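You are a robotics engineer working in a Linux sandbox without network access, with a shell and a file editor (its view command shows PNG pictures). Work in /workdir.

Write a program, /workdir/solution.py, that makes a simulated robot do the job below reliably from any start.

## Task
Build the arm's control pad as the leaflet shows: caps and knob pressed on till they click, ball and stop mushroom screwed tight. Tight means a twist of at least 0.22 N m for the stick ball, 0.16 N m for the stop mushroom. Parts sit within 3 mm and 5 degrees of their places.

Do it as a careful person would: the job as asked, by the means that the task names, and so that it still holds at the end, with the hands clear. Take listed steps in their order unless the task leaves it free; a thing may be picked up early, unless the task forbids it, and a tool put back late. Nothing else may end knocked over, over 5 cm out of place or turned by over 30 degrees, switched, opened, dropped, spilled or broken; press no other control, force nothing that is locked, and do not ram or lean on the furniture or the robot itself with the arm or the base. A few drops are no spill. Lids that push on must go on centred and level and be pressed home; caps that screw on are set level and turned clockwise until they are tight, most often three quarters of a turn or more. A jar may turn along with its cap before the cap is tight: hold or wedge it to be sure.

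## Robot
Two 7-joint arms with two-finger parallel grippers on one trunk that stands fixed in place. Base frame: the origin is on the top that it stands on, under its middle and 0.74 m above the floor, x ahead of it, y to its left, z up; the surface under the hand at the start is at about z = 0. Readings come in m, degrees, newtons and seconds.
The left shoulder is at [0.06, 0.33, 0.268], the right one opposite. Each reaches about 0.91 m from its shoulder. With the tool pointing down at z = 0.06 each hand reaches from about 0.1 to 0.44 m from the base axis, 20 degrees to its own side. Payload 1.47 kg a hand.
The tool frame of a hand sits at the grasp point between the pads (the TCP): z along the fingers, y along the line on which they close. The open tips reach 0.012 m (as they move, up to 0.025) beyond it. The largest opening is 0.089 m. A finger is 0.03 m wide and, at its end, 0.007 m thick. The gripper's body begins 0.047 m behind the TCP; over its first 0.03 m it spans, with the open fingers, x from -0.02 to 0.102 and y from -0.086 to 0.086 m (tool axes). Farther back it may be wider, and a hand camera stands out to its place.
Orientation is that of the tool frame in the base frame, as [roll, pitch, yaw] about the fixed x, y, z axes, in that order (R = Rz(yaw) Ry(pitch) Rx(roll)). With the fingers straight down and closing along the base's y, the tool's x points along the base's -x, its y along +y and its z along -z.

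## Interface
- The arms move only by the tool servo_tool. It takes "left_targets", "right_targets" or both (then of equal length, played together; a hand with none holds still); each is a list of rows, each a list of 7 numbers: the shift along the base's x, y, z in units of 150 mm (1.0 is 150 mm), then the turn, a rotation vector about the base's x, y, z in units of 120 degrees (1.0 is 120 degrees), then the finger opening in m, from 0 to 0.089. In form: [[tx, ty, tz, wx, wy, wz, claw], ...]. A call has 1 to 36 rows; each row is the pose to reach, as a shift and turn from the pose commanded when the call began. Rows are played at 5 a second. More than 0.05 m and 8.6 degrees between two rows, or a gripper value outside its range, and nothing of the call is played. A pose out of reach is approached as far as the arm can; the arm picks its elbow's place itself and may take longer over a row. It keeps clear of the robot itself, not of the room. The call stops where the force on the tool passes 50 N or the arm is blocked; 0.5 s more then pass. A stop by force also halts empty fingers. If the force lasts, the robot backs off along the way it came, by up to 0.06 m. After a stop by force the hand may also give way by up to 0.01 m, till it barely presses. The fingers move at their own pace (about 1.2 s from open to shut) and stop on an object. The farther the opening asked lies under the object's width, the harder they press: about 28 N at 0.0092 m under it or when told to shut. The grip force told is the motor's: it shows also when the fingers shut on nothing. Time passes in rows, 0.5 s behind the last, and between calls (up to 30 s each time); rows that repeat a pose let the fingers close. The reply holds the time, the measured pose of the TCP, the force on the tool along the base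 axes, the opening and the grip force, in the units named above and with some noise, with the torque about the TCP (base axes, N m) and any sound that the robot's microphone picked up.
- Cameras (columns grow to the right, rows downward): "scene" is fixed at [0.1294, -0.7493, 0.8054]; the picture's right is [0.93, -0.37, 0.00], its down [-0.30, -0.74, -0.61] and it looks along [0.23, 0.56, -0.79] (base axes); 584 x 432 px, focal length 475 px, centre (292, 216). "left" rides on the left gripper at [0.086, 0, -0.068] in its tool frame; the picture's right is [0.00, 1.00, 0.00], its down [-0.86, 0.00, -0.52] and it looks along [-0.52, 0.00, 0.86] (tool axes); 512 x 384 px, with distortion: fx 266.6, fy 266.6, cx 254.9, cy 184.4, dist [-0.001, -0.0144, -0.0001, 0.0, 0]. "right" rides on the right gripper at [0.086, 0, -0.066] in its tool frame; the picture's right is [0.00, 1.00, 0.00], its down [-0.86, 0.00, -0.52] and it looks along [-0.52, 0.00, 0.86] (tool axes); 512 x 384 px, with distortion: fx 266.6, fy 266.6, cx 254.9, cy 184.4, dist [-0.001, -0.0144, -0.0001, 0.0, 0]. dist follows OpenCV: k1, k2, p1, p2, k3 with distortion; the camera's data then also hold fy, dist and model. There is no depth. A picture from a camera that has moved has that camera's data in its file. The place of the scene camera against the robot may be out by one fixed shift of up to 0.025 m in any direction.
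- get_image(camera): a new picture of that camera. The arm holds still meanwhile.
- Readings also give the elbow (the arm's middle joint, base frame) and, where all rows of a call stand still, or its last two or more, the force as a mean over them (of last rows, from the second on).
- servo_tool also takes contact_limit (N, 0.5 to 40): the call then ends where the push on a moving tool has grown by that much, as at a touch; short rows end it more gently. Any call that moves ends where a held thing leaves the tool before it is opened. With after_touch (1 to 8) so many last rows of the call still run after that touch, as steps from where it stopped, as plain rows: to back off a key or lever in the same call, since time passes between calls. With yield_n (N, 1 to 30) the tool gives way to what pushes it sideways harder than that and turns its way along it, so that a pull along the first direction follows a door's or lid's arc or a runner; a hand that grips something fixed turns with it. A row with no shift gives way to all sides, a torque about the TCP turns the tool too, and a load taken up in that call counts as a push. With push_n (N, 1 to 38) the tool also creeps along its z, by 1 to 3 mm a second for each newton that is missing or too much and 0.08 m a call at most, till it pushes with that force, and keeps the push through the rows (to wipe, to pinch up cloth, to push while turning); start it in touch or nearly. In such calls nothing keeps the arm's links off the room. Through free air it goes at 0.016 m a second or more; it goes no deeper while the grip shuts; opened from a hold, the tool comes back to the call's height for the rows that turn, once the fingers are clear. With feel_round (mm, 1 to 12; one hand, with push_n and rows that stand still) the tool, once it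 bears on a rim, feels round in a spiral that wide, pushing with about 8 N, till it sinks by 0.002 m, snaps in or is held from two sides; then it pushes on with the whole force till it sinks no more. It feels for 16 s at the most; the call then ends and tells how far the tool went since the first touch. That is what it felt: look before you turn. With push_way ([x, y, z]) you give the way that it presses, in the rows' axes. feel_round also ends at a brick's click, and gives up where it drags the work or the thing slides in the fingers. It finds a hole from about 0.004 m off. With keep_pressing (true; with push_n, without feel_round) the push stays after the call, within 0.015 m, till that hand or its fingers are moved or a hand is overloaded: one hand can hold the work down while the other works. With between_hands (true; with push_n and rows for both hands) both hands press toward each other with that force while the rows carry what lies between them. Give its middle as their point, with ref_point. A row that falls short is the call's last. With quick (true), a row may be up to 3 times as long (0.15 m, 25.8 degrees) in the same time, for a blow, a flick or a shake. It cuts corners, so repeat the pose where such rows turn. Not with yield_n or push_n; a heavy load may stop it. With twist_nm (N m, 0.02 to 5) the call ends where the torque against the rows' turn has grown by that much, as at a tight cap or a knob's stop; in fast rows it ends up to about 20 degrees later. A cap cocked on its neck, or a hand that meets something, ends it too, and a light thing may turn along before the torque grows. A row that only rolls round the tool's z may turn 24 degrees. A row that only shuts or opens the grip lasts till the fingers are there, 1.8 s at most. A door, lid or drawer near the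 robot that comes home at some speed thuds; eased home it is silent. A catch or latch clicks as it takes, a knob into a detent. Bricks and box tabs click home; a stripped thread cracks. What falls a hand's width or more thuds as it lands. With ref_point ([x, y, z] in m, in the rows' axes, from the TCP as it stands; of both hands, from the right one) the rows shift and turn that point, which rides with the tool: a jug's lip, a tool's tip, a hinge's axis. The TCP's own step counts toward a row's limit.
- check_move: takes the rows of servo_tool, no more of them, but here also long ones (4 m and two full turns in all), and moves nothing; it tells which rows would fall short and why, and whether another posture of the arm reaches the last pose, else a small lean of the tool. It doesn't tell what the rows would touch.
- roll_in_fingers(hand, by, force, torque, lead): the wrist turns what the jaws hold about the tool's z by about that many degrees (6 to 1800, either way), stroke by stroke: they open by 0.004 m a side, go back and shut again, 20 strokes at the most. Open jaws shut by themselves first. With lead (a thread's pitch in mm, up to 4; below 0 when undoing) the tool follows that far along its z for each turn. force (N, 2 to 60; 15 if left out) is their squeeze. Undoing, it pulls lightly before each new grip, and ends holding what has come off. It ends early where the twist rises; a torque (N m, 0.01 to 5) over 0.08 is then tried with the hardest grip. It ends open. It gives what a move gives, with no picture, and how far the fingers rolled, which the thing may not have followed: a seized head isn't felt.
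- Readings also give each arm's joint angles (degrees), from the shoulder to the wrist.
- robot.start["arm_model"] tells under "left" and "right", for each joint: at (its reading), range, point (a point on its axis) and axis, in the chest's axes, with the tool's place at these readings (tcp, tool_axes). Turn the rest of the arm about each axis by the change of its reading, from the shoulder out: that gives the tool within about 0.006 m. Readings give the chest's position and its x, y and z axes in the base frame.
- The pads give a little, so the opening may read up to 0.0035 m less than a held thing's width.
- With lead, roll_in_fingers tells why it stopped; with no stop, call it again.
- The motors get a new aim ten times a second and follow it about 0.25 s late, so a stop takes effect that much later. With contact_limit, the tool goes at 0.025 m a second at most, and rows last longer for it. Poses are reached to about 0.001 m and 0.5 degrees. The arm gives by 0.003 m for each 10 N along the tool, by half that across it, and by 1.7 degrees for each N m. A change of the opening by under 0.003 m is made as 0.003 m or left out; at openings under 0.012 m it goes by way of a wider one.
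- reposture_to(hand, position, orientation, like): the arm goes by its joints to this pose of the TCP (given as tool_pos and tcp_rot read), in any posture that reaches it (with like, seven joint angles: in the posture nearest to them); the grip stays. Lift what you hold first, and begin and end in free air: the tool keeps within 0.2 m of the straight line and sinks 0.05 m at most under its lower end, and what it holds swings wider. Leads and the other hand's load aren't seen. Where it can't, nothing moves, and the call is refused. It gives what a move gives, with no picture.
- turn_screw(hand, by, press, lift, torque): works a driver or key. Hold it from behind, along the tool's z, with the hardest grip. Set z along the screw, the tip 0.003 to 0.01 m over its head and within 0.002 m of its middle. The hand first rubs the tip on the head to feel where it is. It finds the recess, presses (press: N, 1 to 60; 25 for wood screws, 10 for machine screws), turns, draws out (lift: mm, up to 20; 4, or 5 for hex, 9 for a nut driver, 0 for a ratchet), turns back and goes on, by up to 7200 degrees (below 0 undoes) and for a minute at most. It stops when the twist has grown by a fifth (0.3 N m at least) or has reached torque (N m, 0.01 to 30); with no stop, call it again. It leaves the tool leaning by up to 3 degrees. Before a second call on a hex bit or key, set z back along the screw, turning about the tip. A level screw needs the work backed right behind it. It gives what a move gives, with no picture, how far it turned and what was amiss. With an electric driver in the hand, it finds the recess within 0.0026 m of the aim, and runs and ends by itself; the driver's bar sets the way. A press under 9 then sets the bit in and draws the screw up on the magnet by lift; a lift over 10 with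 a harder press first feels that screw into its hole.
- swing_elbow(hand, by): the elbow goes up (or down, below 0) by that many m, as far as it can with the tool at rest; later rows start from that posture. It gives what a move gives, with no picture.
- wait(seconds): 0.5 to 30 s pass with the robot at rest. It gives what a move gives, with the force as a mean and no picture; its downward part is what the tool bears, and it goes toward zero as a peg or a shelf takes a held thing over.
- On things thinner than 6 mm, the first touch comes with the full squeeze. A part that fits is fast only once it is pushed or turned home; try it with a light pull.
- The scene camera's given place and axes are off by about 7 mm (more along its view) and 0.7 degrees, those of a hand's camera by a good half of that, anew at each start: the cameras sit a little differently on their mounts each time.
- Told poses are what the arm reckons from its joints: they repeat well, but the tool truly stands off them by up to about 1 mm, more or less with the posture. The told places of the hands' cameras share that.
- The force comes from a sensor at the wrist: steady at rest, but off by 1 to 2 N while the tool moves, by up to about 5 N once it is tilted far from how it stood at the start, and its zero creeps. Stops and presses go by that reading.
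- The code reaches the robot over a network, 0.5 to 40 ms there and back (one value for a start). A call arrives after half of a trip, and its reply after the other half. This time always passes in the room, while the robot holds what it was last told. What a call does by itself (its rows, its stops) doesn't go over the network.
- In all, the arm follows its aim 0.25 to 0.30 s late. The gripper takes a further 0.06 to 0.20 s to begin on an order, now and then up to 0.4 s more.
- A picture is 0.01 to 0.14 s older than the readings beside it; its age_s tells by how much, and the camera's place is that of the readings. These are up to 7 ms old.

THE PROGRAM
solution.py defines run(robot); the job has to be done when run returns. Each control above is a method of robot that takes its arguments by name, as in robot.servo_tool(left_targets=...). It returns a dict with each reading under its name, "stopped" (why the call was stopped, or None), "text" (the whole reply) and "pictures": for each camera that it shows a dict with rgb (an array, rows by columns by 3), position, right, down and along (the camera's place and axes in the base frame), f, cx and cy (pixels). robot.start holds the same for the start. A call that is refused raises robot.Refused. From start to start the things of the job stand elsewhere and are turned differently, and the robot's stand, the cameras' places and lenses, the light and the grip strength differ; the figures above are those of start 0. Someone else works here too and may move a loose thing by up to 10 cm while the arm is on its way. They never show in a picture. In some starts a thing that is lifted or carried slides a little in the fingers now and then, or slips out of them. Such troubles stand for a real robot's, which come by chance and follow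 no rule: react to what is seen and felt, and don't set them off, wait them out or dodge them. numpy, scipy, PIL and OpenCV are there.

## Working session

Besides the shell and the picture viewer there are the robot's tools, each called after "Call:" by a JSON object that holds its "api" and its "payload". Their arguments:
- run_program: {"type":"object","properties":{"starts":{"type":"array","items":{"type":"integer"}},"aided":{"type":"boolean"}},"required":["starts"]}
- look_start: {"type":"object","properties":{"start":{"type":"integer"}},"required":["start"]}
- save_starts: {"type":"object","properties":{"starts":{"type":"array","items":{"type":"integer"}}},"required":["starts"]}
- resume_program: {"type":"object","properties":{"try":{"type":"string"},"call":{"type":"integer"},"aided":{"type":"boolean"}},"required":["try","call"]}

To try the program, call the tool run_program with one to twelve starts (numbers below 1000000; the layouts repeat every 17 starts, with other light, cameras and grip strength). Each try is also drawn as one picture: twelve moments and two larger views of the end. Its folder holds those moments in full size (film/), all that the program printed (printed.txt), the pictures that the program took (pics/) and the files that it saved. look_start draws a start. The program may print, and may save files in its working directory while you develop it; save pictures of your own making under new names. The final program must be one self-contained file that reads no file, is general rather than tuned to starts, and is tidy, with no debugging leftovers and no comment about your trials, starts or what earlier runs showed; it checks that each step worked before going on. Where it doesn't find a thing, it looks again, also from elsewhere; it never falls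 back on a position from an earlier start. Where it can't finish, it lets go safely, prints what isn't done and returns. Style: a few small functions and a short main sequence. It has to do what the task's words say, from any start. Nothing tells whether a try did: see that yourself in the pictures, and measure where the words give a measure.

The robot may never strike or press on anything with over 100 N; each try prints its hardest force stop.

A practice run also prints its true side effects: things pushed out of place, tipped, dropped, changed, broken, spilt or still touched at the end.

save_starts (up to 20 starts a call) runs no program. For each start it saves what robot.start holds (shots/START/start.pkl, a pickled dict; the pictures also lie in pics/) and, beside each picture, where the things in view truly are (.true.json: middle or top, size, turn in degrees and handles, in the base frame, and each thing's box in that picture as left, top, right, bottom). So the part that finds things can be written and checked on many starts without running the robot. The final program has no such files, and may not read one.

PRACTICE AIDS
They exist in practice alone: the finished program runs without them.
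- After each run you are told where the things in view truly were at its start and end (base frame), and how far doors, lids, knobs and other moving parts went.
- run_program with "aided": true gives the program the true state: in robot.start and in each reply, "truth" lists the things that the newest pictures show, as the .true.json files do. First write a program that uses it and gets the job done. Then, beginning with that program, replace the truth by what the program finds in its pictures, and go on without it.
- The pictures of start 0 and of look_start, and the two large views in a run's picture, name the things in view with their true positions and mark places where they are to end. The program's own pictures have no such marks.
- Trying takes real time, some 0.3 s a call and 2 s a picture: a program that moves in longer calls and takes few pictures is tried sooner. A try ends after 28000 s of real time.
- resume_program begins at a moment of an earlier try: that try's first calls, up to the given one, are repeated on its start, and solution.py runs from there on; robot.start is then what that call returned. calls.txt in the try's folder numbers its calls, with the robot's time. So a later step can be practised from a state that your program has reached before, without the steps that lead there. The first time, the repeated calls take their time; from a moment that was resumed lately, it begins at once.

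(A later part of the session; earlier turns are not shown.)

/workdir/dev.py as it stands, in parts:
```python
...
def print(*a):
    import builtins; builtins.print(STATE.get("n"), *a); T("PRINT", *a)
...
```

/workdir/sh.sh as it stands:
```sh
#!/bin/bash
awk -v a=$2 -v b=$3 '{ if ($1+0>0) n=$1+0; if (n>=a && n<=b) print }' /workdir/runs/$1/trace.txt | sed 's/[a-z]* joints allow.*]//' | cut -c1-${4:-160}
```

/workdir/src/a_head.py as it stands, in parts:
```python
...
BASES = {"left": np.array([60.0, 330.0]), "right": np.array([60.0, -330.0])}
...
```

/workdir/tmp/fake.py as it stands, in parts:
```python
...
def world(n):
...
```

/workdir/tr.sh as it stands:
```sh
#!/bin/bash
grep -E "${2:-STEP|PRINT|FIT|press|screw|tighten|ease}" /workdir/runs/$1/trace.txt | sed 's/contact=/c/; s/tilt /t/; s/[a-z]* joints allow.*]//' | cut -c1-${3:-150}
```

```bash
cd /workdir; ./sh.sh 037_start212 135 300 200; ./tr.sh 033_start110 "STEP|PRINT"
```

```text
135 200 r fetch/search T [150.1 208.9 219.8] f [-0.4  0.  -0.3] tz 0.01 g 88.4 tilt 0.1  
      J [ -2.   7.  -1. 110.   0.  63.   0.] off [-0.19  0.89 -0.2 ]
136 LOOK 29 fetch/search
137 203 r fetch/search/grip T [151.3 209.6 219.8] f [-0.7 -0.2 -0.3] tz 0.0 g 88.4 tilt 0.1  
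138 205 r fetch/search T [-12.7  11.  268.4] f [-0.4 -0.5 -0.1] tz 0.0 g 88.4 tilt 0.4  
      J [ 26. -27.  -1. 136.  -0.  71.   0.] off [ 0.   -0.35 -0.22]
139 206 r fetch/search T [ -23.4 -177.2  219.9] f [-0.3 -0.8 -0.2] tz 0.0 g 88.4 tilt 0.1  
      J [ 51. -62.   1. 162.   1.  79.  -1.] off [-0.62 -0.21 -0.1 ]
140 LOOK 30 fetch/search
141 208 r fetch/search/grip T [ -23.4 -176.9  220. ] f [-0.1 -0.7 -0. ] tz 0.0 g 88.4 tilt 0.2  
142 209 r fetch/search T [  64.1 -111.2  220. ] f [-0.5 -0.3 -0. ] tz 0.0 g 88.4 tilt 0.2  
      J [ 19. -61.   0. 162.   1.  79.  -1.] off [ 0.61 -0.1  -0.16]
143 210 r fetch/search T [ 173.1 -104.   219.5] f [-0.5  0.1 -0.2] tz 0.01 g 88.4 tilt 0.1  
      J [-12. -61.  -0. 162.  -0.  79.   0.] off [-0.04 -0.19 -0.5 ]
144 LOOK 31 fetch/search
145 215 r take_any/hover/park T [ 93.5  71.7 538.5] f [-0.4 -0.1  0.7] tz -0.04 g 88.4 tilt 49.6  
      J [  5. -50.   0. 128.   0.  52.  -0.] off [ 0.49  0.1  -0.08]
146 216 r take_any/hover/park T [ -2.9   7.1 900.2] f [ 0.7 -0.2  0.6] tz -0.1 g 88.4 tilt 100.0  
      J [ 23. -39.   0.  95.   0.  24.  -0.] off [ 0.43 -0.09  0.2 ]
147 218 l take_any/hover/grip T [-239.2 -140.6  900. ] f [-0.7 -1.4 -1. ] tz -0.14 g 56.0 tilt 100.1  
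148 219 l take_any/hover/grip T [-239.2 -140.6  900. ] f [-0.7 -1.4 -1. ] tz -0.15 g 56.0 tilt 100.1  
149 221 l take_any/hover/grip T [-239.2 -140.6  900. ] f [-0.7 -1.4 -1. ] tz -0.13 g 56.0 tilt 100.1  
150 224 l fetch/take_any/hover T [   4.2 -251.1  139.5] f [-0.2 -0.   0.2] tz 0.02 g 56.0 tilt 20.0  
      J [ 82.  10.   1. 126.  23.  29. 126.] off [-0.52  0.69 -0.5 ]
151 LOOK 32 take_any/take/seen_again
152 226 l fetch/take_any/take T [  28.3 -264.8   66.7] f [-0.4  0.4 -0.3] tz 0.0 g 56.0 tilt 20.0  
153 LOOK 33 take_any/take/seen_again
154 230 l fetch/take_any/take T [  38.1 -269.3   41.7] f [-0.3  0.1  0.1] tz 0.01 g 56.0 tilt 20.0 contact=5  left hand out of reach, approached as far as the arm can: row 8 (row 8: the arm would meet
PRINT Trying again: the fingers did not get down beside the ring.
155 231 l recover/lift T [   5.6 -252.5  140.1] f [ 0.   0.1 -0.6] tz 0.01 g 56.0 tilt 20.0  
156 235 l take_any/hover/grip T [   5.9 -252.6  140. ] f [-0.3  0.2 -0.5] tz 0.0 g 56.0 tilt 20.0  
157 238 l take_any/hover/grip T [   5.9 -252.6  140. ] f [-0.2  0.1 -0.5] tz 0.01 g 56.0 tilt 20.0  
158 242 l take_any/hover/grip T [   5.9 -252.6  140. ] f [-0.5  0.2 -0.4] tz 0.0 g 56.0 tilt 20.0  
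159 246 l take_any/hover/grip T [   5.9 -252.6  140. ] f [-0.3  0.1 -0.5] tz 0.0 g 56.0 tilt 20.0  
PRINT Trying again: the ring is out of reach.
160 250 l fetch/search/park T [-241.7 -137.7  900.4] f [-1.  -0.9 -1.3] tz -0.07 g 56.0 tilt 100.0  
      J [ 60. -39.   0.  95.   0.  24.  -0.] off [-0.58  0.4   0.4 ]
161 251 r fetch/search/grip T [ -2.6   7.  900. ] f [ 0.2 -0.8  0.6] tz -0.18 g 88.4 tilt 100.2  
162 254 r fetch/search T [-150.5  -58.7  539.3] f [-0.3 -0.   0.1] tz -0.04 g 88.4 tilt 50.2  
      J [ 49. -50.   0. 129.   1.  51.  -1.] off [ 0.88 -0.54  0.69]
163 255 r fetch/search T [ -57.3 -248.8  220.4] f [ 0.2 -0.5 -0.2] tz 0.01 g 88.4 tilt 0.5  
      J [ 74. -62.   2. 162.   1.  79.  -1.] off [-0.   -0.58  0.4 ]
164 LOOK 34 fetch/search
165 258 r fetch/search/grip T [ -58.2 -248.5  219.7] f [ 0.3 -0.7 -0.2] tz 0.0 g 88.4 tilt 0.1  
166 259 r fetch/search T [  45.6 -119.2  219.8] f [-0.1 -0.9 -0.2] tz 0.0 g 88.4 tilt 0.2  
      J [ 25. -61.   0. 162.   0.  79.  -1.] off [ 0.42 -0.24 -0.2 ]
167 LOOK 35 fetch/search
168 261 r fetch/search/grip T [  45.5 -119.6  220.1] f [-0.1 -0.8 -0. ] tz 0.0 g 88.4 tilt 0.1  
169 263 r fetch/search T [-208.8 -235.2  219.9] f [ 0.6 -0.3 -0.1] tz -0.02 g 88.4 tilt 0.0  
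      J [ 77. -24.   2. 141.   1.  62.  -1.] off [-0.06  0.02 -0.1 ]
170 LOOK 36 fetch/search
171 265 r fetch/search/grip T [-208.8 -235.2  219.8] f [ 0.5 -0.4 -0.2] tz -0.02 g 88.4 tilt 0.1  
172 267 r fetch/search T [-35.  -55.5 231.9] f [ 0.  -0.7 -0.1] tz -0.01 g 88.4 tilt 0.1  
      J [ 32. -36.   2. 148.   1.  68.  -1.] off [ 0.07 -0.4   0.31]
173 268 r fetch/search T [174.5 -58.2 231.1] f [-0.6 -0.5 -0.1] tz 0.0 g 88.4 tilt 0.2  
      J [-11. -49.   0. 155.   0.  74.  -0.] off [-0.37 -0.38 -0.13]
174 270 r fetch/search T [ 291.8 -183.6  220.1] f [-0.6  0.1 -0.3] tz 0.0 g 88.4 tilt 0.3  
      J [-54. -61.  -1. 162.  -1.  79.   1.] off [-0.48 -0.04  0.1 ]
175 LOOK 37 fetch/search
176 272 r fetch/search/grip T [ 291.8 -183.2  220.2] f [-0.6  0.  -0.5] tz 0.01 g 88.4 tilt 0.2  
177 273 r fetch/search T [225.5  -1.6 282.8] f [-0.3 -0.1 -0.6] tz 0.0 g 88.4 tilt 0.3  
      J [-17. -34.  -1. 138.  -1.  75.   1.] off [ 0.67  0.26 -0.37]
178 275 r fetch/search T [-19.1 123.8 284.9] f [-0.3 -0.5 -0.3] tz 0.01 g 88.4 tilt 0.4  
      J [ 19.  -6.   1. 115.  -0.  72.   0.] off [ 0.02 -0.2  -0.12]
179 277 r fetch/search T [-354.2   14.6  219.5] f [ 0.1 -0.6 -0.4] tz 0.0 g 88.4 tilt 0.2  
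      J [56. 21.  1. 91. -0. 68.  0.] off [-0.91 -0.5  -0.5 ]
180 LOOK 38 fetch/search
181 279 r fetch/search/grip T [-354.1   15.8  220.3] f [-0.1 -0.9 -0.2] tz 0.01 g 88.4 tilt 0.2  
182 281 r fetch/search T [-14.7 218.5 223.3] f [-0.3 -0.5 -0.3] tz 0.0 g 88.4 tilt 0.1  
      J [ 15.  12.   1. 102.  -0.  65.   0.] off [-0.58 -0.6   0.34]
183 283 r fetch/search T [341.6 147.6 219.9] f [-0.5 -0.2 -0.5] tz -0.01 g 88.4 tilt 0.2  
      J [-21.   4.  -5. 113.   0.  63.   0.] off [ 1.2   0.85 -0.1 ]
184 LOOK 39 fetch/search
185 287 r fetch/search/grip T [342.3 146.5 219.9] f [-0.6 -0.1 -0.4] tz 0.0 g 88.4 tilt 0.2  
186 289 r fetch/search T [380.  -37.5 220.1] f [-0.9  0.3 -0.2] tz 0.01 g 88.4 tilt 0.1  
      J [-43. -21.  -2. 140.  -1.  62.   1.] off [1.52 0.32 0.1 ]
187 LOOK 40 fetch/search
188 291 r fetch/search/grip T [380.  -39.3 220. ] f [-0.6 -0.1 -0.8] tz 0.0 g 88.4 tilt 0.1  
189 293 r fetch/search/grip T [380.  -39.2 220.1] f [-0.4 -0.1 -0.4] tz 0.0 g 88.4 tilt 0.1  
190 295 r fetch/search T [ 397. -244.  235.] f [-0.6  0.3 -0.1] tz 0.0 g 88.4 tilt 0.1  
      J [-77. -42.  -2. 151.  -2.  71.   1.] off [-0.02  0.24  0.32]
191 297 r fetch/search T [ 309.7 -374.7  220.1] f [-0.3  0.9 -0.5] tz -0.01 g 88.4 tilt 0.4  
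      J [-112.  -61.   -2.  162.   -2.   79.    2.] off [ 0.29 -0.38  0.1 ]
192 LOOK 41 fetch/search
193 298 r fetch/search/grip T [ 310.  -374.5  220.2] f [-0.2  0.5  0.1] tz -0.01 g 88.4 tilt 0.1  
194 300 r fetch/search T [ 359.1 -183.4  247.4] f [-0.8  0.2 -0.5] tz 0.01 g 88.4 tilt 0.1  
      J [-61. -46.  -2. 151.  -2.  75.   2.] off [ 1.14 -0.68  0.6 ]
195 303 r fetch/search T [208.5  14.  257.5] f [-0.4 -0.6 -0.1] tz -0.02 g 88.4 tilt 0.4  
      J [-13. -31.  -1. 141.  -1.  70.   1.] off [-0.46 -0.68  0.42]
196 305 r fetch/search T [-100.2   18.4  248.6] f [-0.4 -0.8 -0.8] tz -0.01 g 88.4 tilt 0.2  
      J [ 35. -16.   1. 130.   0.  66.   0.] off [-0.49  0.12  0.09]
197 307 r fetch/search T [-329.2 -267.5  220. ] f [ 0.5 -0.7 -0.7] tz 0.0 g 88.4 tilt 0.1  
      J [ 77.  -1.   9. 119.   0.  62.  -0.] off [1.04 0.07 0.  ]
198 LOOK 42 fetch/search
199 310 r fetch/search/grip T [-328.9 -269.1  219.8] f [ 0.4 -0.6 -0.4] tz 0.0 g 88.4 tilt 0.1  
200 311 r fetch/search T [-329.1 -268.   230. ] f [ 0.6 -0.7 -0.4] tz 0.0 g 88.4 tilt 0.1  
      J [ 77.  -1.   9. 118.   0.  63.  -0.] off [-0.4 -0.1 -0. ]
201 313 r fetch/search T [-167.4 -277.1  229.8] f [ 0.3 -0.8 -0.5] tz -0.01 g 88.4 tilt 0.2  
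      J [ 84. -34.   2. 148.   1.  67.  -1.] off [-0.08 -0.33 -0.2 ]
202 314 r fetch/search T [-36.4 -46.  230.4] f [-0.3 -0.8 -0.6] tz 0.0 g 88.4 tilt 0.3  
      J [ 34. -34.  -1. 147.  -0.  67.   0.] off [ 0.2  -0.13  0.4 ]
203 316 r fetch/search T [227.6 -10.  230.1] f [-0.9 -0.2 -0.4] tz 0.01 g 88.4 tilt 0.1  
      J [-18. -34.  -0. 147.  -0.  67.   0.] off [-0.   -1.06  0.1 ]
204 318 r fetch/search T [278.7 149.  275.1] f [-1.1  0.3 -0.5] tz 0.01 g 88.4 tilt 0.2  
      J [-20.  -2.   1. 111.  -0.  71.  40.] off [ 0.34  0.79 -0.38]
205 319 r fetch/search T [327.8 293.9 230. ] f [-0.3  0.8 -0.1] tz 0.0 g 88.4 tilt 0.1  
      J [-17.  30.  -3.  75.   2.  75.  79.] off [ 0.37 -0.04  0.  ]
206 320 r fetch/search T [328.7 293.2 219.6] f [ 0.2  1.  -0.6] tz -0.01 g 88.4 tilt 0.1  
      J [-17.  30.  -3.  77.   2.  73.  79.] off [-0.53 -0.94 -0.4 ]
207 LOOK 43 fetch/search
208 322 r fetch/search/grip T [328.4 293.1 219.6] f [-0.3  1.1 -0.7] tz -0.01 g 88.4 tilt 0.1  
209 324 r fetch/search T [283.7 154.9 213.6] f [-0.9  0.3 -0.6] tz 0.0 g 88.4 tilt 0.9  
      J [-20.   2.   1. 118.   1.  60.  39.] off [-0.49 -0.31  0.1 ]
210 326 r fetch/search T [226.8 -10.5 140. ] f [-0.9 -0.  -0.1] tz 0.0 g 88.4 tilt 0.0  
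      J [-18. -27.  -1. 158.  -0.  49.   0.] off [-0.34  0.22  0.  ]
211 327 r fetch/search T [ 33.4 -11.  139.8] f [-0.6 -0.5 -0.5] tz 0.0 g 88.4 tilt 0.4  
      J [ 18. -27.   1. 158.   0.  49.  -0.] off [-0.04  0.55 -0.2 ]
212 329 r fetch/search T [-119.2 -129.6  140.1] f [ 0.1 -0.7 -0.5] tz -0.01 g 88.4 tilt 0.1  
      J [ 55. -27.   2. 158.   1.  49.  -0.] off [-0.34  0.57  0.1 ]
213 330 r fetch/search T [-265.   -33.2  213.1] f [-0.4 -1.3 -0.4] tz 0.0 g 88.4 tilt 0.1  
      J [ 53.   2.   3. 117.  -0.  61.   0.] off [-0.22  0.52 -0.39]
214 332 r fetch/search T [-386.    47.1  219.9] f [-0.3 -1.  -0.6] tz -0.01 g 88.4 tilt 0.1  
      J [54. 30.  4. 77. -2. 73.  1.] off [-0.04  0.35 -0.1 ]
215 LOOK 44 fetch/search
216 334 r fetch/search/grip T [-385.9   47.   220. ] f [-0.1 -0.8 -0.5] tz -0.02 g 88.4 tilt 0.1  
217 336 r fetch/search T [-420.8 -181.3  219.9] f [-0.6  0.2 -0.1] tz 0.0 g 88.4 tilt 0.2  
      J [76. 18.  2. 94. -1. 67. 80.] off [-0.24  0.17 -0.1 ]
218 LOOK 45 fetch/search
219 338 r fetch/search/grip T [-420.7 -181.4  219.7] f [-0.5 -0.4 -0.6] tz 0.0 g 88.4 tilt 0.1  
220 340 r fetch/search T [-420.6 -181.2  230.4] f [-0.1 -0.6 -0.3] tz 0.0 g 88.4 tilt 0.1  
      J [79. 18. -1. 93.  0. 69. 80.] off [ 0.2 -0.2  0.4]
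221 342 r fetch/search T [-161.9 -234.8  230. ] f [ 0.4 -0.9 -0.4] tz 0.0 g 88.4 tilt 0.0  
      J [ 76. -34.   2. 147.   1.  67.  -1.] off [-0.41 -0.27  0.  ]
222 344 r fetch/search T [  8.4 -21.5 229.5] f [-0.8 -1.  -0.3] tz 0.0 g 88.4 tilt 0.3  
      J [ 23. -34.   0. 147.   1.  67.  -1.] off [-0.16 -0.36 -0.5 ]
223 346 r fetch/search T [280.5 -34.4 229.8] f [-1.1  0.1 -0.7] tz 0.0 g 88.4 tilt 0.1  
      J [-30. -34.  -1. 147.  -0.  67.   1.] off [-0.26 -0.05 -0.2 ]
224 347 r fetch/search T [360.6 105.6 272.3] f [-0.8 -0.1 -0.5] tz 0.0 g 88.4 tilt 0.2  
      J [-29.  -3.  -1. 113.  -0.  70.   0.] off [ 0.02 -0.3  -0.17]
225 348 r fetch/search T [434.4 235.8 229.8] f [-1.  -0.5 -0.4] tz -0.01 g 88.4 tilt 0.2  
      J [-29.  28.  -2.  79.   1.  73.  -0.] off [ 0.53 -0.04 -0.2 ]
226 349 r fetch/search T [434.1 235.8 220.2] f [-0.7  0.  -0.4] tz 0.0 g 88.4 tilt 0.2  
      J [-29.  28.  -2.  80.   1.  72.  -0.] off [0.43 0.26 0.2 ]
227 LOOK 46 fetch/search
228 351 r fetch/search/grip T [434.1 235.7 220.4] f [-0.9 -0.2 -0.5] tz 0.0 g 88.4 tilt 0.2  
229 353 r fetch/search T [502.2  20.5 220.3] f [-0.5  0.5 -0.9] tz 0.0 g 88.4 tilt 0.1  
      J [-48.   4.  -2. 114.   0.  62.   0.] off [1.57 0.01 0.3 ]
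230 LOOK 47 fetch/search
231 356 r fetch/search/grip T [502.2  19.1 220.2] f [-0.6  0.2 -0.3] tz -0.01 g 88.4 tilt 0.1  
232 358 r fetch/search/grip T [502.7  19.  220.1] f [-0.8  0.4 -1. ] tz 0.0 g 88.4 tilt 0.1  
233 360 r fetch/search T [ 448.6 -334.4  220.3] f [-0.2  0.7 -0.7] tz -0.01 g 88.4 tilt 0.2  
      J [-95. -29.  -2. 145.  -1.  64.   1.] off [-0.85  0.45  0.3 ]
234 LOOK 48 fetch/search
235 362 r fetch/search/park T [495.6 -56.6 417.7] f [-0.9  0.4 -0.1] tz 0.02 g 88.4 tilt 32.8  
      J [-54. -32.  -2. 128.  -2.  51.   1.] off [0.44 0.43 0.06]
236 364 r fetch/search/park T [259.  131.1 663.2] f [-1.   0.2  0.8] tz -0.02 g 88.4 tilt 66.6  
      J [-16. -36.  -1. 112.  -1.  37.   0.] off [ 0.71 -0.66 -0.66]
237 366 r fetch/search/park T [ -2.5   6.6 900. ] f [-0.1 -0.7  0.9] tz -0.19 g 88.4 tilt 99.8  
      J [ 23. -39.   0.  95.   1.  24.  -0.] off [-0.17 -0.49  0.  ]
238 368 l fetch/search/grip T [-241.  -137.3  899.9] f [-1.3 -1.  -1.6] tz -0.04 g 88.8 tilt 100.0  
239 369 l fetch/search/grip T [-241.  -137.3  899.9] f [-1.1 -1.  -1.5] tz -0.05 g 88.8 tilt 100.0  
240 372 l fetch/search T [-267.9 -152.8  228.5] f [-0.4 -0.2 -0. ] tz 0.03 g 88.8 tilt 0.2  
      J [ 59. -34.   2. 148.   1.  67.  -1.] off [-0.53  0.63 -1.5 ]
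241 373 l fetch/search T [-233.4 -243.8  230.5] f [ 0.2 -0.3  0.3] tz 0.02 g 88.8 tilt 0.1  
      J [ 78. -34.   2. 147.   1.  67.  -1.] off [-0.37 -0.25  0.5 ]
242 374 l fetch/search T [ -69.4 -211.9  275.2] f [-0.3 -0.   0.2] tz 0.03 g 88.8 tilt 0.1  
      J [ 76.  -2.   3. 111.   0.  71.  40.] off [-0.15  0.   -0.3 ]
243 376 l fetch/search T [  80.5 -183.1  229.8] f [-0.4  0.4  0.2] tz 0.02 g 88.8 tilt 0.3  
      J [79. 31.  1. 75. -1. 75. 81.] off [-0.15  0.07 -0.2 ]
244 377 l fetch/search T [  80.9 -182.9  220.1] f [-0.   0.1  0.1] tz 0.04 g 88.8 tilt 0.2  
      J [79. 31.  1. 76. -1. 73. 80.] off [-0.05 -0.33  0.1 ]
245 LOOK 49 fetch/search
246 383 l take_any/hover/grip T [  80.8 -182.9  220.2] f [ 0.1  0.2 -0.1] tz 0.03 g 56.0 tilt 0.2  
247 385 l take_any/hover/grip T [  80.8 -182.9  220.2] f [-0.   0.1 -0.1] tz 0.03 g 56.0 tilt 0.2  
248 387 l take_any/hover/grip T [  80.8 -182.9  220.2] f [-0.2  0.2 -0.1] tz 0.03 g 56.0 tilt 0.2  
249 388 l fetch/take_any/hover T [  80.5 -183.1  230. ] f [ 0.4  0.1 -0.3] tz 0.02 g 56.0 tilt 0.2  
      J [79. 30.  2. 75. -1. 75. 80.] off [-0.1  0.4  0. ]
250 390 l fetch/take_any/hover T [   6.2 -245.6  229.9] f [-0.4  0.4 -0.4] tz 0.0 g 56.0 tilt 20.1  
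      J [ 79.   4.   1. 117.  20.  47. 120.] off [-0.28 -0.25 -0.1 ]
251 392 l fetch/take_any/hover T [   6.  -245.3  140.3] f [ 0.2  0.4 -0.5] tz 0.01 g 56.0 tilt 20.1  
      J [ 78.  11.   3. 123.  25.  34. 114.] off [-0.08 -0.05  0.3 ]
252 LOOK 50 take_any/take/seen_again
253 395 l fetch/take_any/take T [  29.5 -261.    66.4] f [-0.   0.  -0.5] tz 0.03 g 56.0 tilt 20.0  
254 LOOK 51 take_any/take/seen_again
PRINT Trying again: something is in the way beside the ring.
255 397 l recover/lift T [   8.6 -244.9  140.4] f [-0.2  0.4 -0.4] tz 0.01 g 56.0 tilt 20.0  
256 402 l take_any/hover/grip T [   8.5 -244.9  140.4] f [-0.3  0.5 -0.4] tz 0.0 g 56.0 tilt 20.0  
257 405 l take_any/hover/grip T [   8.5 -244.9  140.4] f [-0.3  0.6 -0.5] tz 0.0 g 56.0 tilt 20.0  
258 409 l take_any/hover/grip T [   8.5 -244.9  140.4] f [-0.3  0.7 -0.5] tz 0.0 g 56.0 tilt 20.0  
259 413 l take_any/hover/grip T [   8.5 -244.9  140.4] f [-0.4  0.7 -0.6] tz -0.01 g 56.0 tilt 20.0  
PRINT Trying again: the ring is out of reach.
260 418 l fetch/search/park T [-241.6 -136.9  900.1] f [-1.3 -1.2 -1.1] tz -0.08 g 56.0 tilt 100.0  
      J [ 60. -39.   0.  96.   2.  23.  -1.] off [0.22 0.3  0.1 ]
261 420 r fetch/search/grip T [ -2.6   7.1 899.9] f [-0.2 -0.5  0.9] tz -0.16 g 88.4 tilt 99.8  
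262 422 r fetch/search T [-150.7  -60.   539.6] f [-0.7 -0.5  0.2] tz -0.08 g 88.4 tilt 49.9  
      J [ 48. -50.   1. 129.   1.  52.  -1.] off [-0.36  0.02  0.88]
263 423 r fetch/search T [ -57.1 -249.2  220.8] f [-0.3 -0.8 -0.6] tz 0.0 g 88.4 tilt 0.4  
      J [ 74. -62.   2. 162.   1.  79.  -1.] off [-0.4  -0.78  0.8 ]
264 LOOK 52 fetch/search
265 426 r fetch/search/grip T [ -57.9 -248.6  220.1] f [ 0.1 -0.8 -0.7] tz 0.0 g 88.4 tilt 0.1  
266 428 r fetch/search T [  45.3 -119.2  219.6] f [-0.6 -1.  -0.4] tz -0.01 g 88.4 tilt 0.2  
      J [ 25. -61.   0. 162.   0.  79.  -0.] off [ 0.42  0.06 -0.4 ]
267 LOOK 53 fetch/search
268 430 r fetch/search/grip T [  45.  -119.5  219.7] f [-0.7 -1.  -0.4] tz -0.01 g 88.4 tilt 0.1  
269 431 r fetch/search T [  45.8 -119.5  329.9] f [-0.5 -0.7 -0.8] tz 0.0 g 88.4 tilt 0.1  
      J [ 25. -57.   0. 142.   0.  94.  -1.] off [-0.2 -0.4 -0.1]
270 433 r fetch/search T [ 208.4 -115.2  329.9] f [-0.7 -0.4 -0.6] tz 0.0 g 88.4 tilt 0.0  
      J [-24. -57.   0. 142.   0.  94.   0.] off [ 0.02  0.18 -0.1 ]
271 435 r fetch/search T [ 317.8 -236.6  330.3] f [-0.6  0.3 -0.5] tz -0.01 g 88.4 tilt 0.1  
      J [-71. -57.  -1. 142.  -1.  95.   1.] off [-0.19 -0.02  0.3 ]
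272 436 r fetch/search T [ 317.7 -236.6  220.1] f [-0.5  0.5 -0.6] tz -0.01 g 88.4 tilt 0.1  
      J [-71. -61.  -1. 162.  -1.  79.   1.] off [-0.29  0.08  0.1 ]
273 LOOK 54 fetch/search
274 438 r fetch/search/grip T [ 317.6 -236.6  220.1] f [-0.5  0.6 -0.6] tz -0.01 g 88.4 tilt 0.1  
275 439 r fetch/search/grip T [ 317.7 -236.6  220.1] f [-0.7  0.5 -0.6] tz -0.01 g 88.4 tilt 0.1  
276 441 r fetch/search/park T [283.2  40.  539.5] f [-1.  -0.   0.4] tz -0.04 g 88.4 tilt 49.8  
      J [-24. -50.  -1. 128.  -1.  52.   1.] off [ 0.28 -0.06  0.19]
277 443 r fetch/search/park T [ -3.    6.8 899.9] f [-0.1 -0.6  1.4] tz -0.17 g 88.4 tilt 99.9  
      J [ 23. -39.   0.  95.   0.  24.  -0.] off [ 0.13  0.01 -0.1 ]
278 445 l fetch/search/grip T [-240.4 -137.2  899.9] f [-1.5 -1.2 -1.5] tz -0.08 g 88.8 tilt 100.0  
279 446 l fetch/search/grip T [-240.4 -137.2  899.9] f [-1.5 -1.2 -1.3] tz -0.08 g 88.8 tilt 100.0  
280 449 l fetch/search T [-267.1 -151.2  230.1] f [ 0.3  0.2 -0.4] tz 0.02 g 88.8 tilt 0.2  
      J [ 59. -34.   1. 147.   1.  67.  -1.] off [ 0.55 -0.46  0.1 ]
281 451 l fetch/search T [-233.5 -242.7  229.8] f [ 0.5 -0.  -0.4] tz 0.03 g 88.8 tilt 0.2  
      J [ 78. -34.   2. 147.   1.  67.  -1.] off [ 0.73 -0.15 -0.2 ]
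282 453 l fetch/search T [ -68.9 -211.7  275.8] f [ 0.2 -0.  -0.6] tz 0.02 g 88.8 tilt 0.1  
      J [ 76.  -2.   3. 111.   0.  71.  40.] off [ 0.05 -0.5   0.3 ]
283 455 l fetch/search T [  80.5 -182.6  229.7] f [ 0.5  0.5 -0.2] tz 0.03 g 88.8 tilt 0.2  
      J [78. 30.  2. 75. -1. 74. 80.] off [ 0.35  0.07 -0.3 ]
284 456 l fetch/search T [  80.7 -182.9  219.8] f [-0.   0.3 -0.3] tz 0.03 g 88.8 tilt 0.2  
      J [78. 30.  2. 77. -1. 73. 80.] off [-0.05 -0.13 -0.2 ]
285 LOOK 55 fetch/search
286 462 l take_any/hover/grip T [  80.6 -183.   219.6] f [-0.   0.3 -0.3] tz 0.03 g 56.0 tilt 0.2  
287 464 l take_any/hover/grip T [  80.6 -182.9  219.6] f [-0.2  0.6 -0.5] tz 0.03 g 56.0 tilt 0.2  
288 466 l take_any/hover/grip T [  80.6 -182.9  219.6] f [-0.1  0.6 -0.2] tz 0.03 g 56.0 tilt 0.2  
289 467 l fetch/take_any/hover T [  80.6 -182.8  229.9] f [ 0.1  0.4 -1. ] tz 0.03 g 56.0 tilt 0.2  
      J [78. 30.  2. 75. -1. 74. 80.] off [ 0.2  0.1 -0.1]
290 468 l fetch/take_any/hover T [   5.1 -244.9  230.2] f [-0.5  0.7 -0.6] tz 0.0 g 56.0 tilt 19.9  
      J [ 78.   4.   1. 117.  20.  47. 120.] off [0.45 0.82 0.2 ]
291 469 l fetch/take_any/hover T [   5.6 -244.6  140.1] f [-0.2  0.2 -0.4] tz 0.02 g 56.0 tilt 20.0  
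      J [ 78.  11.   3. 123.  25.  35. 114.] off [0.65 0.32 0.1 ]
292 LOOK 56 take_any/take/seen_again
293 471 l fetch/take_any/take T [  29.3 -261.6   66.1] f [-0.3  0.7 -0.4] tz -0.01 g 56.0 tilt 20.0  
294 LOOK 57 take_any/take/seen_again
PRINT Trying again: something is in the way beside the ring.
295 473 l recover/lift T [   8.4 -245.9  139.6] f [-0.3  0.6 -1. ] tz -0.01 g 56.0 tilt 20.0  
296 478 l take_any/hover/grip T [   8.5 -245.9  139.7] f [-0.6  0.7 -1. ] tz -0.01 g 56.0 tilt 20.0  
297 481 l take_any/hover/grip T [   8.5 -245.9  139.7] f [-0.5  0.5 -0.8] tz 0.0 g 56.0 tilt 20.0  
298 485 l take_any/hover/grip T [   8.5 -245.9  139.7] f [-0.5  0.5 -0.8] tz 0.0 g 56.0 tilt 20.0  
299 489 l take_any/hover/grip T [   8.5 -245.9  139.7] f [-0.5  0.6 -0.6] tz 0.0 g 56.0 tilt 20.0  
PRINT Trying again: the ring is out of reach.
300 493 l fetch/search/park T [-241.8 -137.2  900.6] f [-1.4 -1.1 -1.2] tz -0.06 g 56.0 tilt 99.9  
      J [ 60. -39.   0.  95.   1.  24.  -1.] off [-0.08  0.5   0.6 ]
==== STEP ring HOME [ 355.61 -200.84  -90.62]
==== STEP ring SLOW [ 355.55 -200.94  -90.61]
==== STEP ring GRIP [ 355.69 -200.75  -90.64]
==== STEP ring DROP [ 355.59 -200.72  -90.64]
==== STEP ring TURN [ 355.63 -200.8   -90.67]
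==== STEP white cap HOME [ 355.92 -201.    -90.68]
==== STEP purple cap SLOW [ 355.68 -200.77  -90.66]
==== STEP green cap GRIP [ 355.64 -200.76  -90.7 ]
==== STEP amber cap DROP [ 355.66 -200.68  -90.67]
==== STEP blue cap TURN [ 355.56 -200.81  -90.66]
==== STEP knob SPEED [ 355.9  -200.94  -90.71]
==== STEP collar STOP [ 355.45 -200.89  -90.63]
==== STEP mushroom STOP [ 355.45 -200.89  -90.63]
==== STEP dust disc MOVE [ 355.45 -200.89  -90.63]
==== STEP sleeve MOVE [ 355.63 -200.68  -90.65]
==== STEP ball MOVE [ 355.7  -200.74  -90.66]
PRINT The control pad is built.
```

```bash
cd /workdir; awk '/STEP ring TURN/,/STEP white/' runs/033_start110/trace.txt | grep -v '?' | grep -E "take|LOOK|hover" | cut -c1-150 | tail -22; grep -n "would meet" -r runs/037_start212/calls.txt | head; sed -n '154p' runs/037_start212/calls.txt | cut -c1-400; cat tmp/t15.py
```

```text
135 182 r fetch/take_any/hover T [-245.6  -87.1  140.4] f [0.4 0.  0.1] tz 0.0 g 56.0 tilt 0.1  right joints allow a turn about the tool's z of: [170.
136 LOOK 27 take_any/take/seen_again
137 185 r fetch/take_any/take T [-245.2  -87.    63.2] f [ 0.3 -0.2  0.3] tz 0.0 g 56.0 tilt 0.1  right joints allow a turn about the tool's z of: [21
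138 LOOK 28 take_any/take/seen_again
139 189 r fetch/take_any/take T [-245.4  -86.7   26.8] f [ 0.2 -0.1  0.6] tz 0.0 g 56.0 tilt 0.3 contact=5  right joints allow a turn about the tool's
140 191 r take_any/take/grip T [-245.5  -86.8   26.8] f [ 0.1 -0.   0.7] tz 0.0 g 33.9 tilt 0.3  right joints allow a turn about the tool's z of: [220
141 192 r take_any/take/lift F [-244.6  -87.3  113.7] f [ 0.2 -0.2  0.2] tz 0.0 g 33.9 tilt 0.3  right joints allow a turn about the tool's z of: [170
144 LOOK 29 go_over
155 LOOK 30 check_seat
154 229.7 s servo_tool
exec(open('tmp/common.py').read())
V,f=load(sys.argv[1]); ims=[]
for i in map(int,sys.argv[2:]):
    a=bgr(V[i]); cv2.putText(a,f'{i} {V[i].tag.split("/")[-1]}',(4,16),0,.55,(0,255,255)); ims.append(a)
sheet(ims,3 if len(ims)>4 else 2,scale=1)
```

```bash
cd /workdir; export OMP_NUM_THREADS=1; python3 tmp/t15.py 037_start212 31 32 33 49
```

```text
(no output)
```

View /workdir/tmp/a.png

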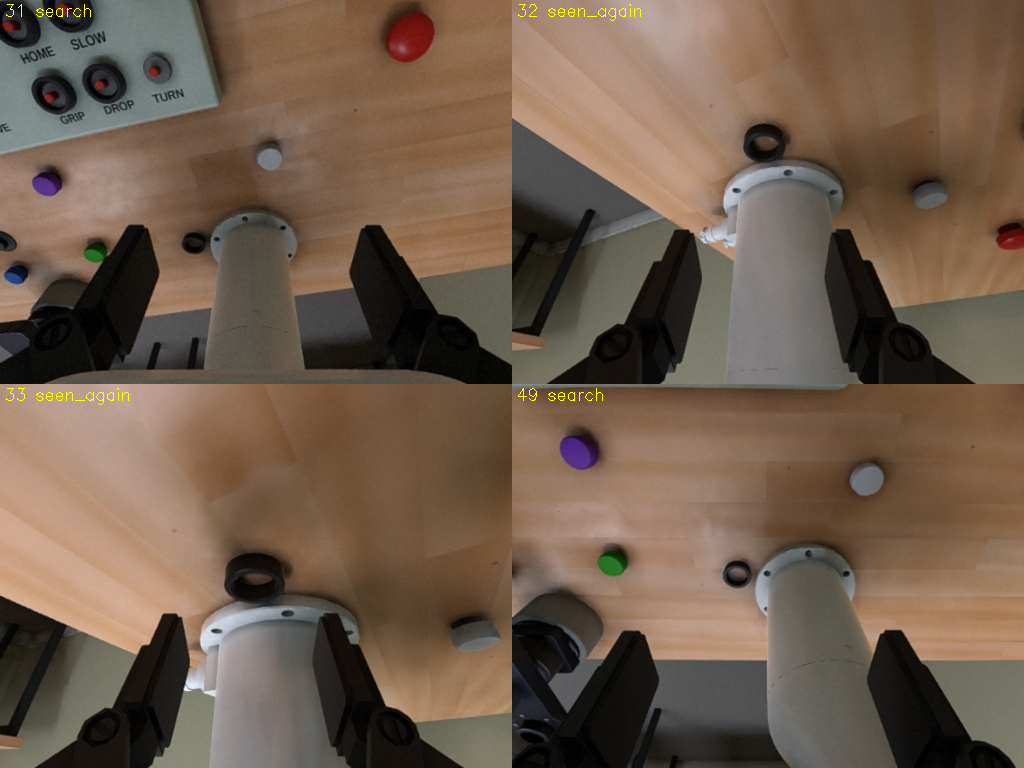

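```bash
cd /workdir; grep -E "STEP|take/grip|set_down" runs/033_start110/trace.txt | grep -v '?' | cut -c1-110 | head -30; grep -E "^154 " runs/037_start212/trace.txt | cut -c100-500; cat > tmp/t30.py <<'E'
exec(open('tmp/fake.py').read())
for n in range(17):
    R,(a,h),B=world(n)
    out=[]
    for p in B.parts:
        d=[np.linalg.norm(p.place-b) for b in BASES.values()]; m=np.linalg.norm(p.place)
        if min(d)<170 or m<150 or p.place[0]<20: out.append(f"{p.kind.name}{p.place.round()} r{min(d):.0f} m{m:.0f}")
    print(n,a.side,np.round(B.frame),len(B.parts),' | '.join(out))
E
python3 tmp/t30.py
```

```text
==== STEP ring HOME [ 355.61 -200.84  -90.62]
38 66 r take_any/take/grip T [-172.5  126.9   27. ] f [ 0.5 -0.2  0.8] tz 0.0 g 33.6 tilt 0.0  right joints al
==== STEP ring SLOW [ 355.55 -200.94  -90.61]
60 90 r take_any/take/grip T [-255.4  -43.6   27. ] f [ 0.2 -0.2  0.3] tz 0.0 g 33.9 tilt 0.2  right joints al
==== STEP ring GRIP [ 355.69 -200.75  -90.64]
81 115 r take_any/take/grip T [  40.  -270.    30.5] f [0.2 0.  0.4] tz -0.01 g 33.9 tilt 19.7  right joints a
84 120 r fetch/set_down F [-275.1  -71.1  109.1] f [ 0.3 -0.2 -0.1] tz 0.0 g 33.9 tilt 19.7  right joints allo
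85 121 r fetch/set_down F [-244.5  -88.    14.6] f [ 0.1 -0.  -0.1] tz -0.01 g 33.9 tilt 19.7  right joints al
86 125 r fetch/set_down F [-245.   -87.4    0.1] f [ 0.2 -0.4  0.4] tz 0.01 g 33.9 tilt 19.7 contact=2.5 row 1
87 127 r set_down/let_go/grip T [-252.6  -83.3   30.5] f [ 0.1 -0.3  0.2] tz 0.0 g 49.6 tilt 19.7  right joint
88 128 r fetch/set_down/lift T [-287.2  -64.5  140.3] f [ 0.3 -0.3  0. ] tz 0.0 g 49.6 tilt 19.8  right joints
95 137 r take_any/take/grip T [-300.5  120.2   27.5] f [0.3 0.1 0. ] tz 0.0 g 33.3 tilt 0.2  right joints allo
==== STEP ring DROP [ 355.59 -200.72  -90.64]
119 164 r take_any/take/grip T [-359.4   84.1   27. ] f [ 0.4 -0.1  0.4] tz 0.0 g 33.3 tilt 0.3  right joints 
==== STEP ring TURN [ 355.63 -200.8   -90.67]
140 191 r take_any/take/grip T [-245.5  -86.8   26.8] f [ 0.1 -0.   0.7] tz 0.0 g 33.9 tilt 0.3  right joints 
==== STEP white cap HOME [ 355.92 -201.    -90.68]
162 216 r take_any/take/grip T [ 182.5 -151.2   34.3] f [-0.2 -0.2  0.3] tz 0.0 g 29.6 tilt 9.9  right joints 
165 220 r fetch/set_down F [249.3 -73.2 105.8] f [-0.4  0.1 -0.2] tz -0.01 g 29.6 tilt 9.9  right joints allow
166 221 r fetch/set_down F [241.7 -88.1  15.3] f [-0.3 -0.2  0.1] tz 0.0 g 29.6 tilt 9.9  right joints allow a
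167 225 r fetch/set_down F [241.1 -87.2  -0.1] f [-0.6  0.3  0.5] tz -0.01 g 29.6 tilt 9.9 contact=2.5 row 18 
168 227 r set_down/let_go/grip T [243.2 -83.1  34.1] f [-0.4  0.2 -0.1] tz -0.01 g 46.4 tilt 9.9  right joints
169 228 r fetch/set_down/lift T [251.5 -68.  139.8] f [-0.2 -0.1 -0.2] tz -0.01 g 46.4 tilt 9.8  right joints 
176 236 r take_any/take/grip T [241.7 -86.6  34.5] f [-0.1 -0.   0. ] tz 0.0 g 29.6 tilt 0.3  right joints all
==== STEP purple cap SLOW [ 355.68 -200.77  -90.66]
199 264 r take_any/take/grip T [ -96.1 -134.    34. ] f [-0.1 -0.3  0.3] tz 0.0 g 29.6 tilt 0.1  right joints 
==== STEP green cap GRIP [ 355.64 -200.76  -90.7 ]
222 292 r take_any/take/grip T [ -97.9 -255.1   34.3] f [ 0.  -0.4  0.1] tz 0.0 g 29.6 tilt 0.2  right joints 
==== STEP amber cap DROP [ 355.66 -200.68  -90.67]
252 326 r take_any/take/grip T [396.8  82.4  35.3] f [-0.3  0.1  0.4] tz 0.0 g 30.1 tilt 0.1  right joints all
contact=5  left hand out of reach, approached as far as the arm can: row 8 (row 8: the arm would meet the robot's body; short by 0.004 m and 0.0 degrees) | left joints allow a turn about the tool's z of: [0.0, -40.0]
0 right [ 352. -195.  -87.] 16 ring[ 171. -308.] r113 m352
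1 left [ 354.  194. -134.] 15 ring[65. 78.] r252 m102 | collar[ 93. -87.] r245 m127 | white cap[ 84. 162.] r170 m182 | white cap[176. 362.] r120 m403 | mushroom[110.  10.] r324 m110
2 right [ 360. -250.  -90.] 16 white cap[ 89. -49.] r282 m102 | white cap[ 196. -372.] r142 m420 | ball[ 217. -315.] r158 m383 | sleeve[ 199. -239.] r166 m311
3 right [ 356. -300.  -90.] 15 white cap[  93. -253.] r84 m270 | mushroom[ 177. -267.] r133 m320
4 right [ 352. -212.  -97.] 16 ring[ 187. -252.] r149 m314 | ring[118. -82.] r255 m144
5 left [ 316.  163. -134.] 16 ring[173. 303.] r116 m349 | ring[-88. 108.] r267 m139 | collar[ 97. 166.] r168 m192 | white cap[125.  32.] r305 m129 | white cap[68. 81.] r249 m106
6 left [ 348.  111. -135.] 15 ball[113.  22.] r313 m115
7 right [ 340. -221.  -88.] 15 ring[ 173. -216.] r161 m277 | collar[ 206. -394.] r159 m445 | sleeve[  76. -494.] r165 m500
8 right [ 354. -201.  -91.] 16 dust disc[145.  38.] r304 m150 | white cap[ 101. -100.] r234 m142 | white cap[83. 52.] r279 m98 | white cap[ 198. -380.] r147 m428 | ring[  83. -246.] r87 m260
9 right [ 360. -200.  -90.] 15 ring[ 184. -288.] r131 m342
10 right [ 354. -229.  -93.] 14 dust disc[ 60. -91.] r239 m109 | white cap[ 145. -283.] r97 m318
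11 right [ 346. -211.  -92.] 16 collar[ 127. -411.] r105 m430 | white cap[  65. -249.] r81 m257
12 left [ 325.  170. -135.] 14 white cap[ 91. 104.] r228 m138 | white cap[212. 362.] r155 m420 | mushroom[167. 281.] r118 m327
13 left [ 309.  176. -136.] 16 ring[221. 380.] r169 m440 | white cap[110. -22.] r312 m112 | ball[ 77. 170.] r161 m187
14 left [ 336.   94. -135.] 16 white cap[120. -25.] r311 m123 | white cap[  84. -111.] r220 m139 | ball[  84. -216.] r116 m232 | mushroom[ 13. 199.] r139 m199
15 right [ 360. -200.  -90.] 16 ring[ 111. -204.] r136 m232
16 right [292. -63. -46.] 16 ring[ 97. -54.] r278 m111 | ring[ 167. -269.] r123 m317 | ring[-92. 132.] r250 m161 | white cap[58. 77.] r253 m96 | mushroom[  46. -173.] r158 m179 | knob[133.  62.] r278 m147 | sleeve[112.  13.] r321 m113
```

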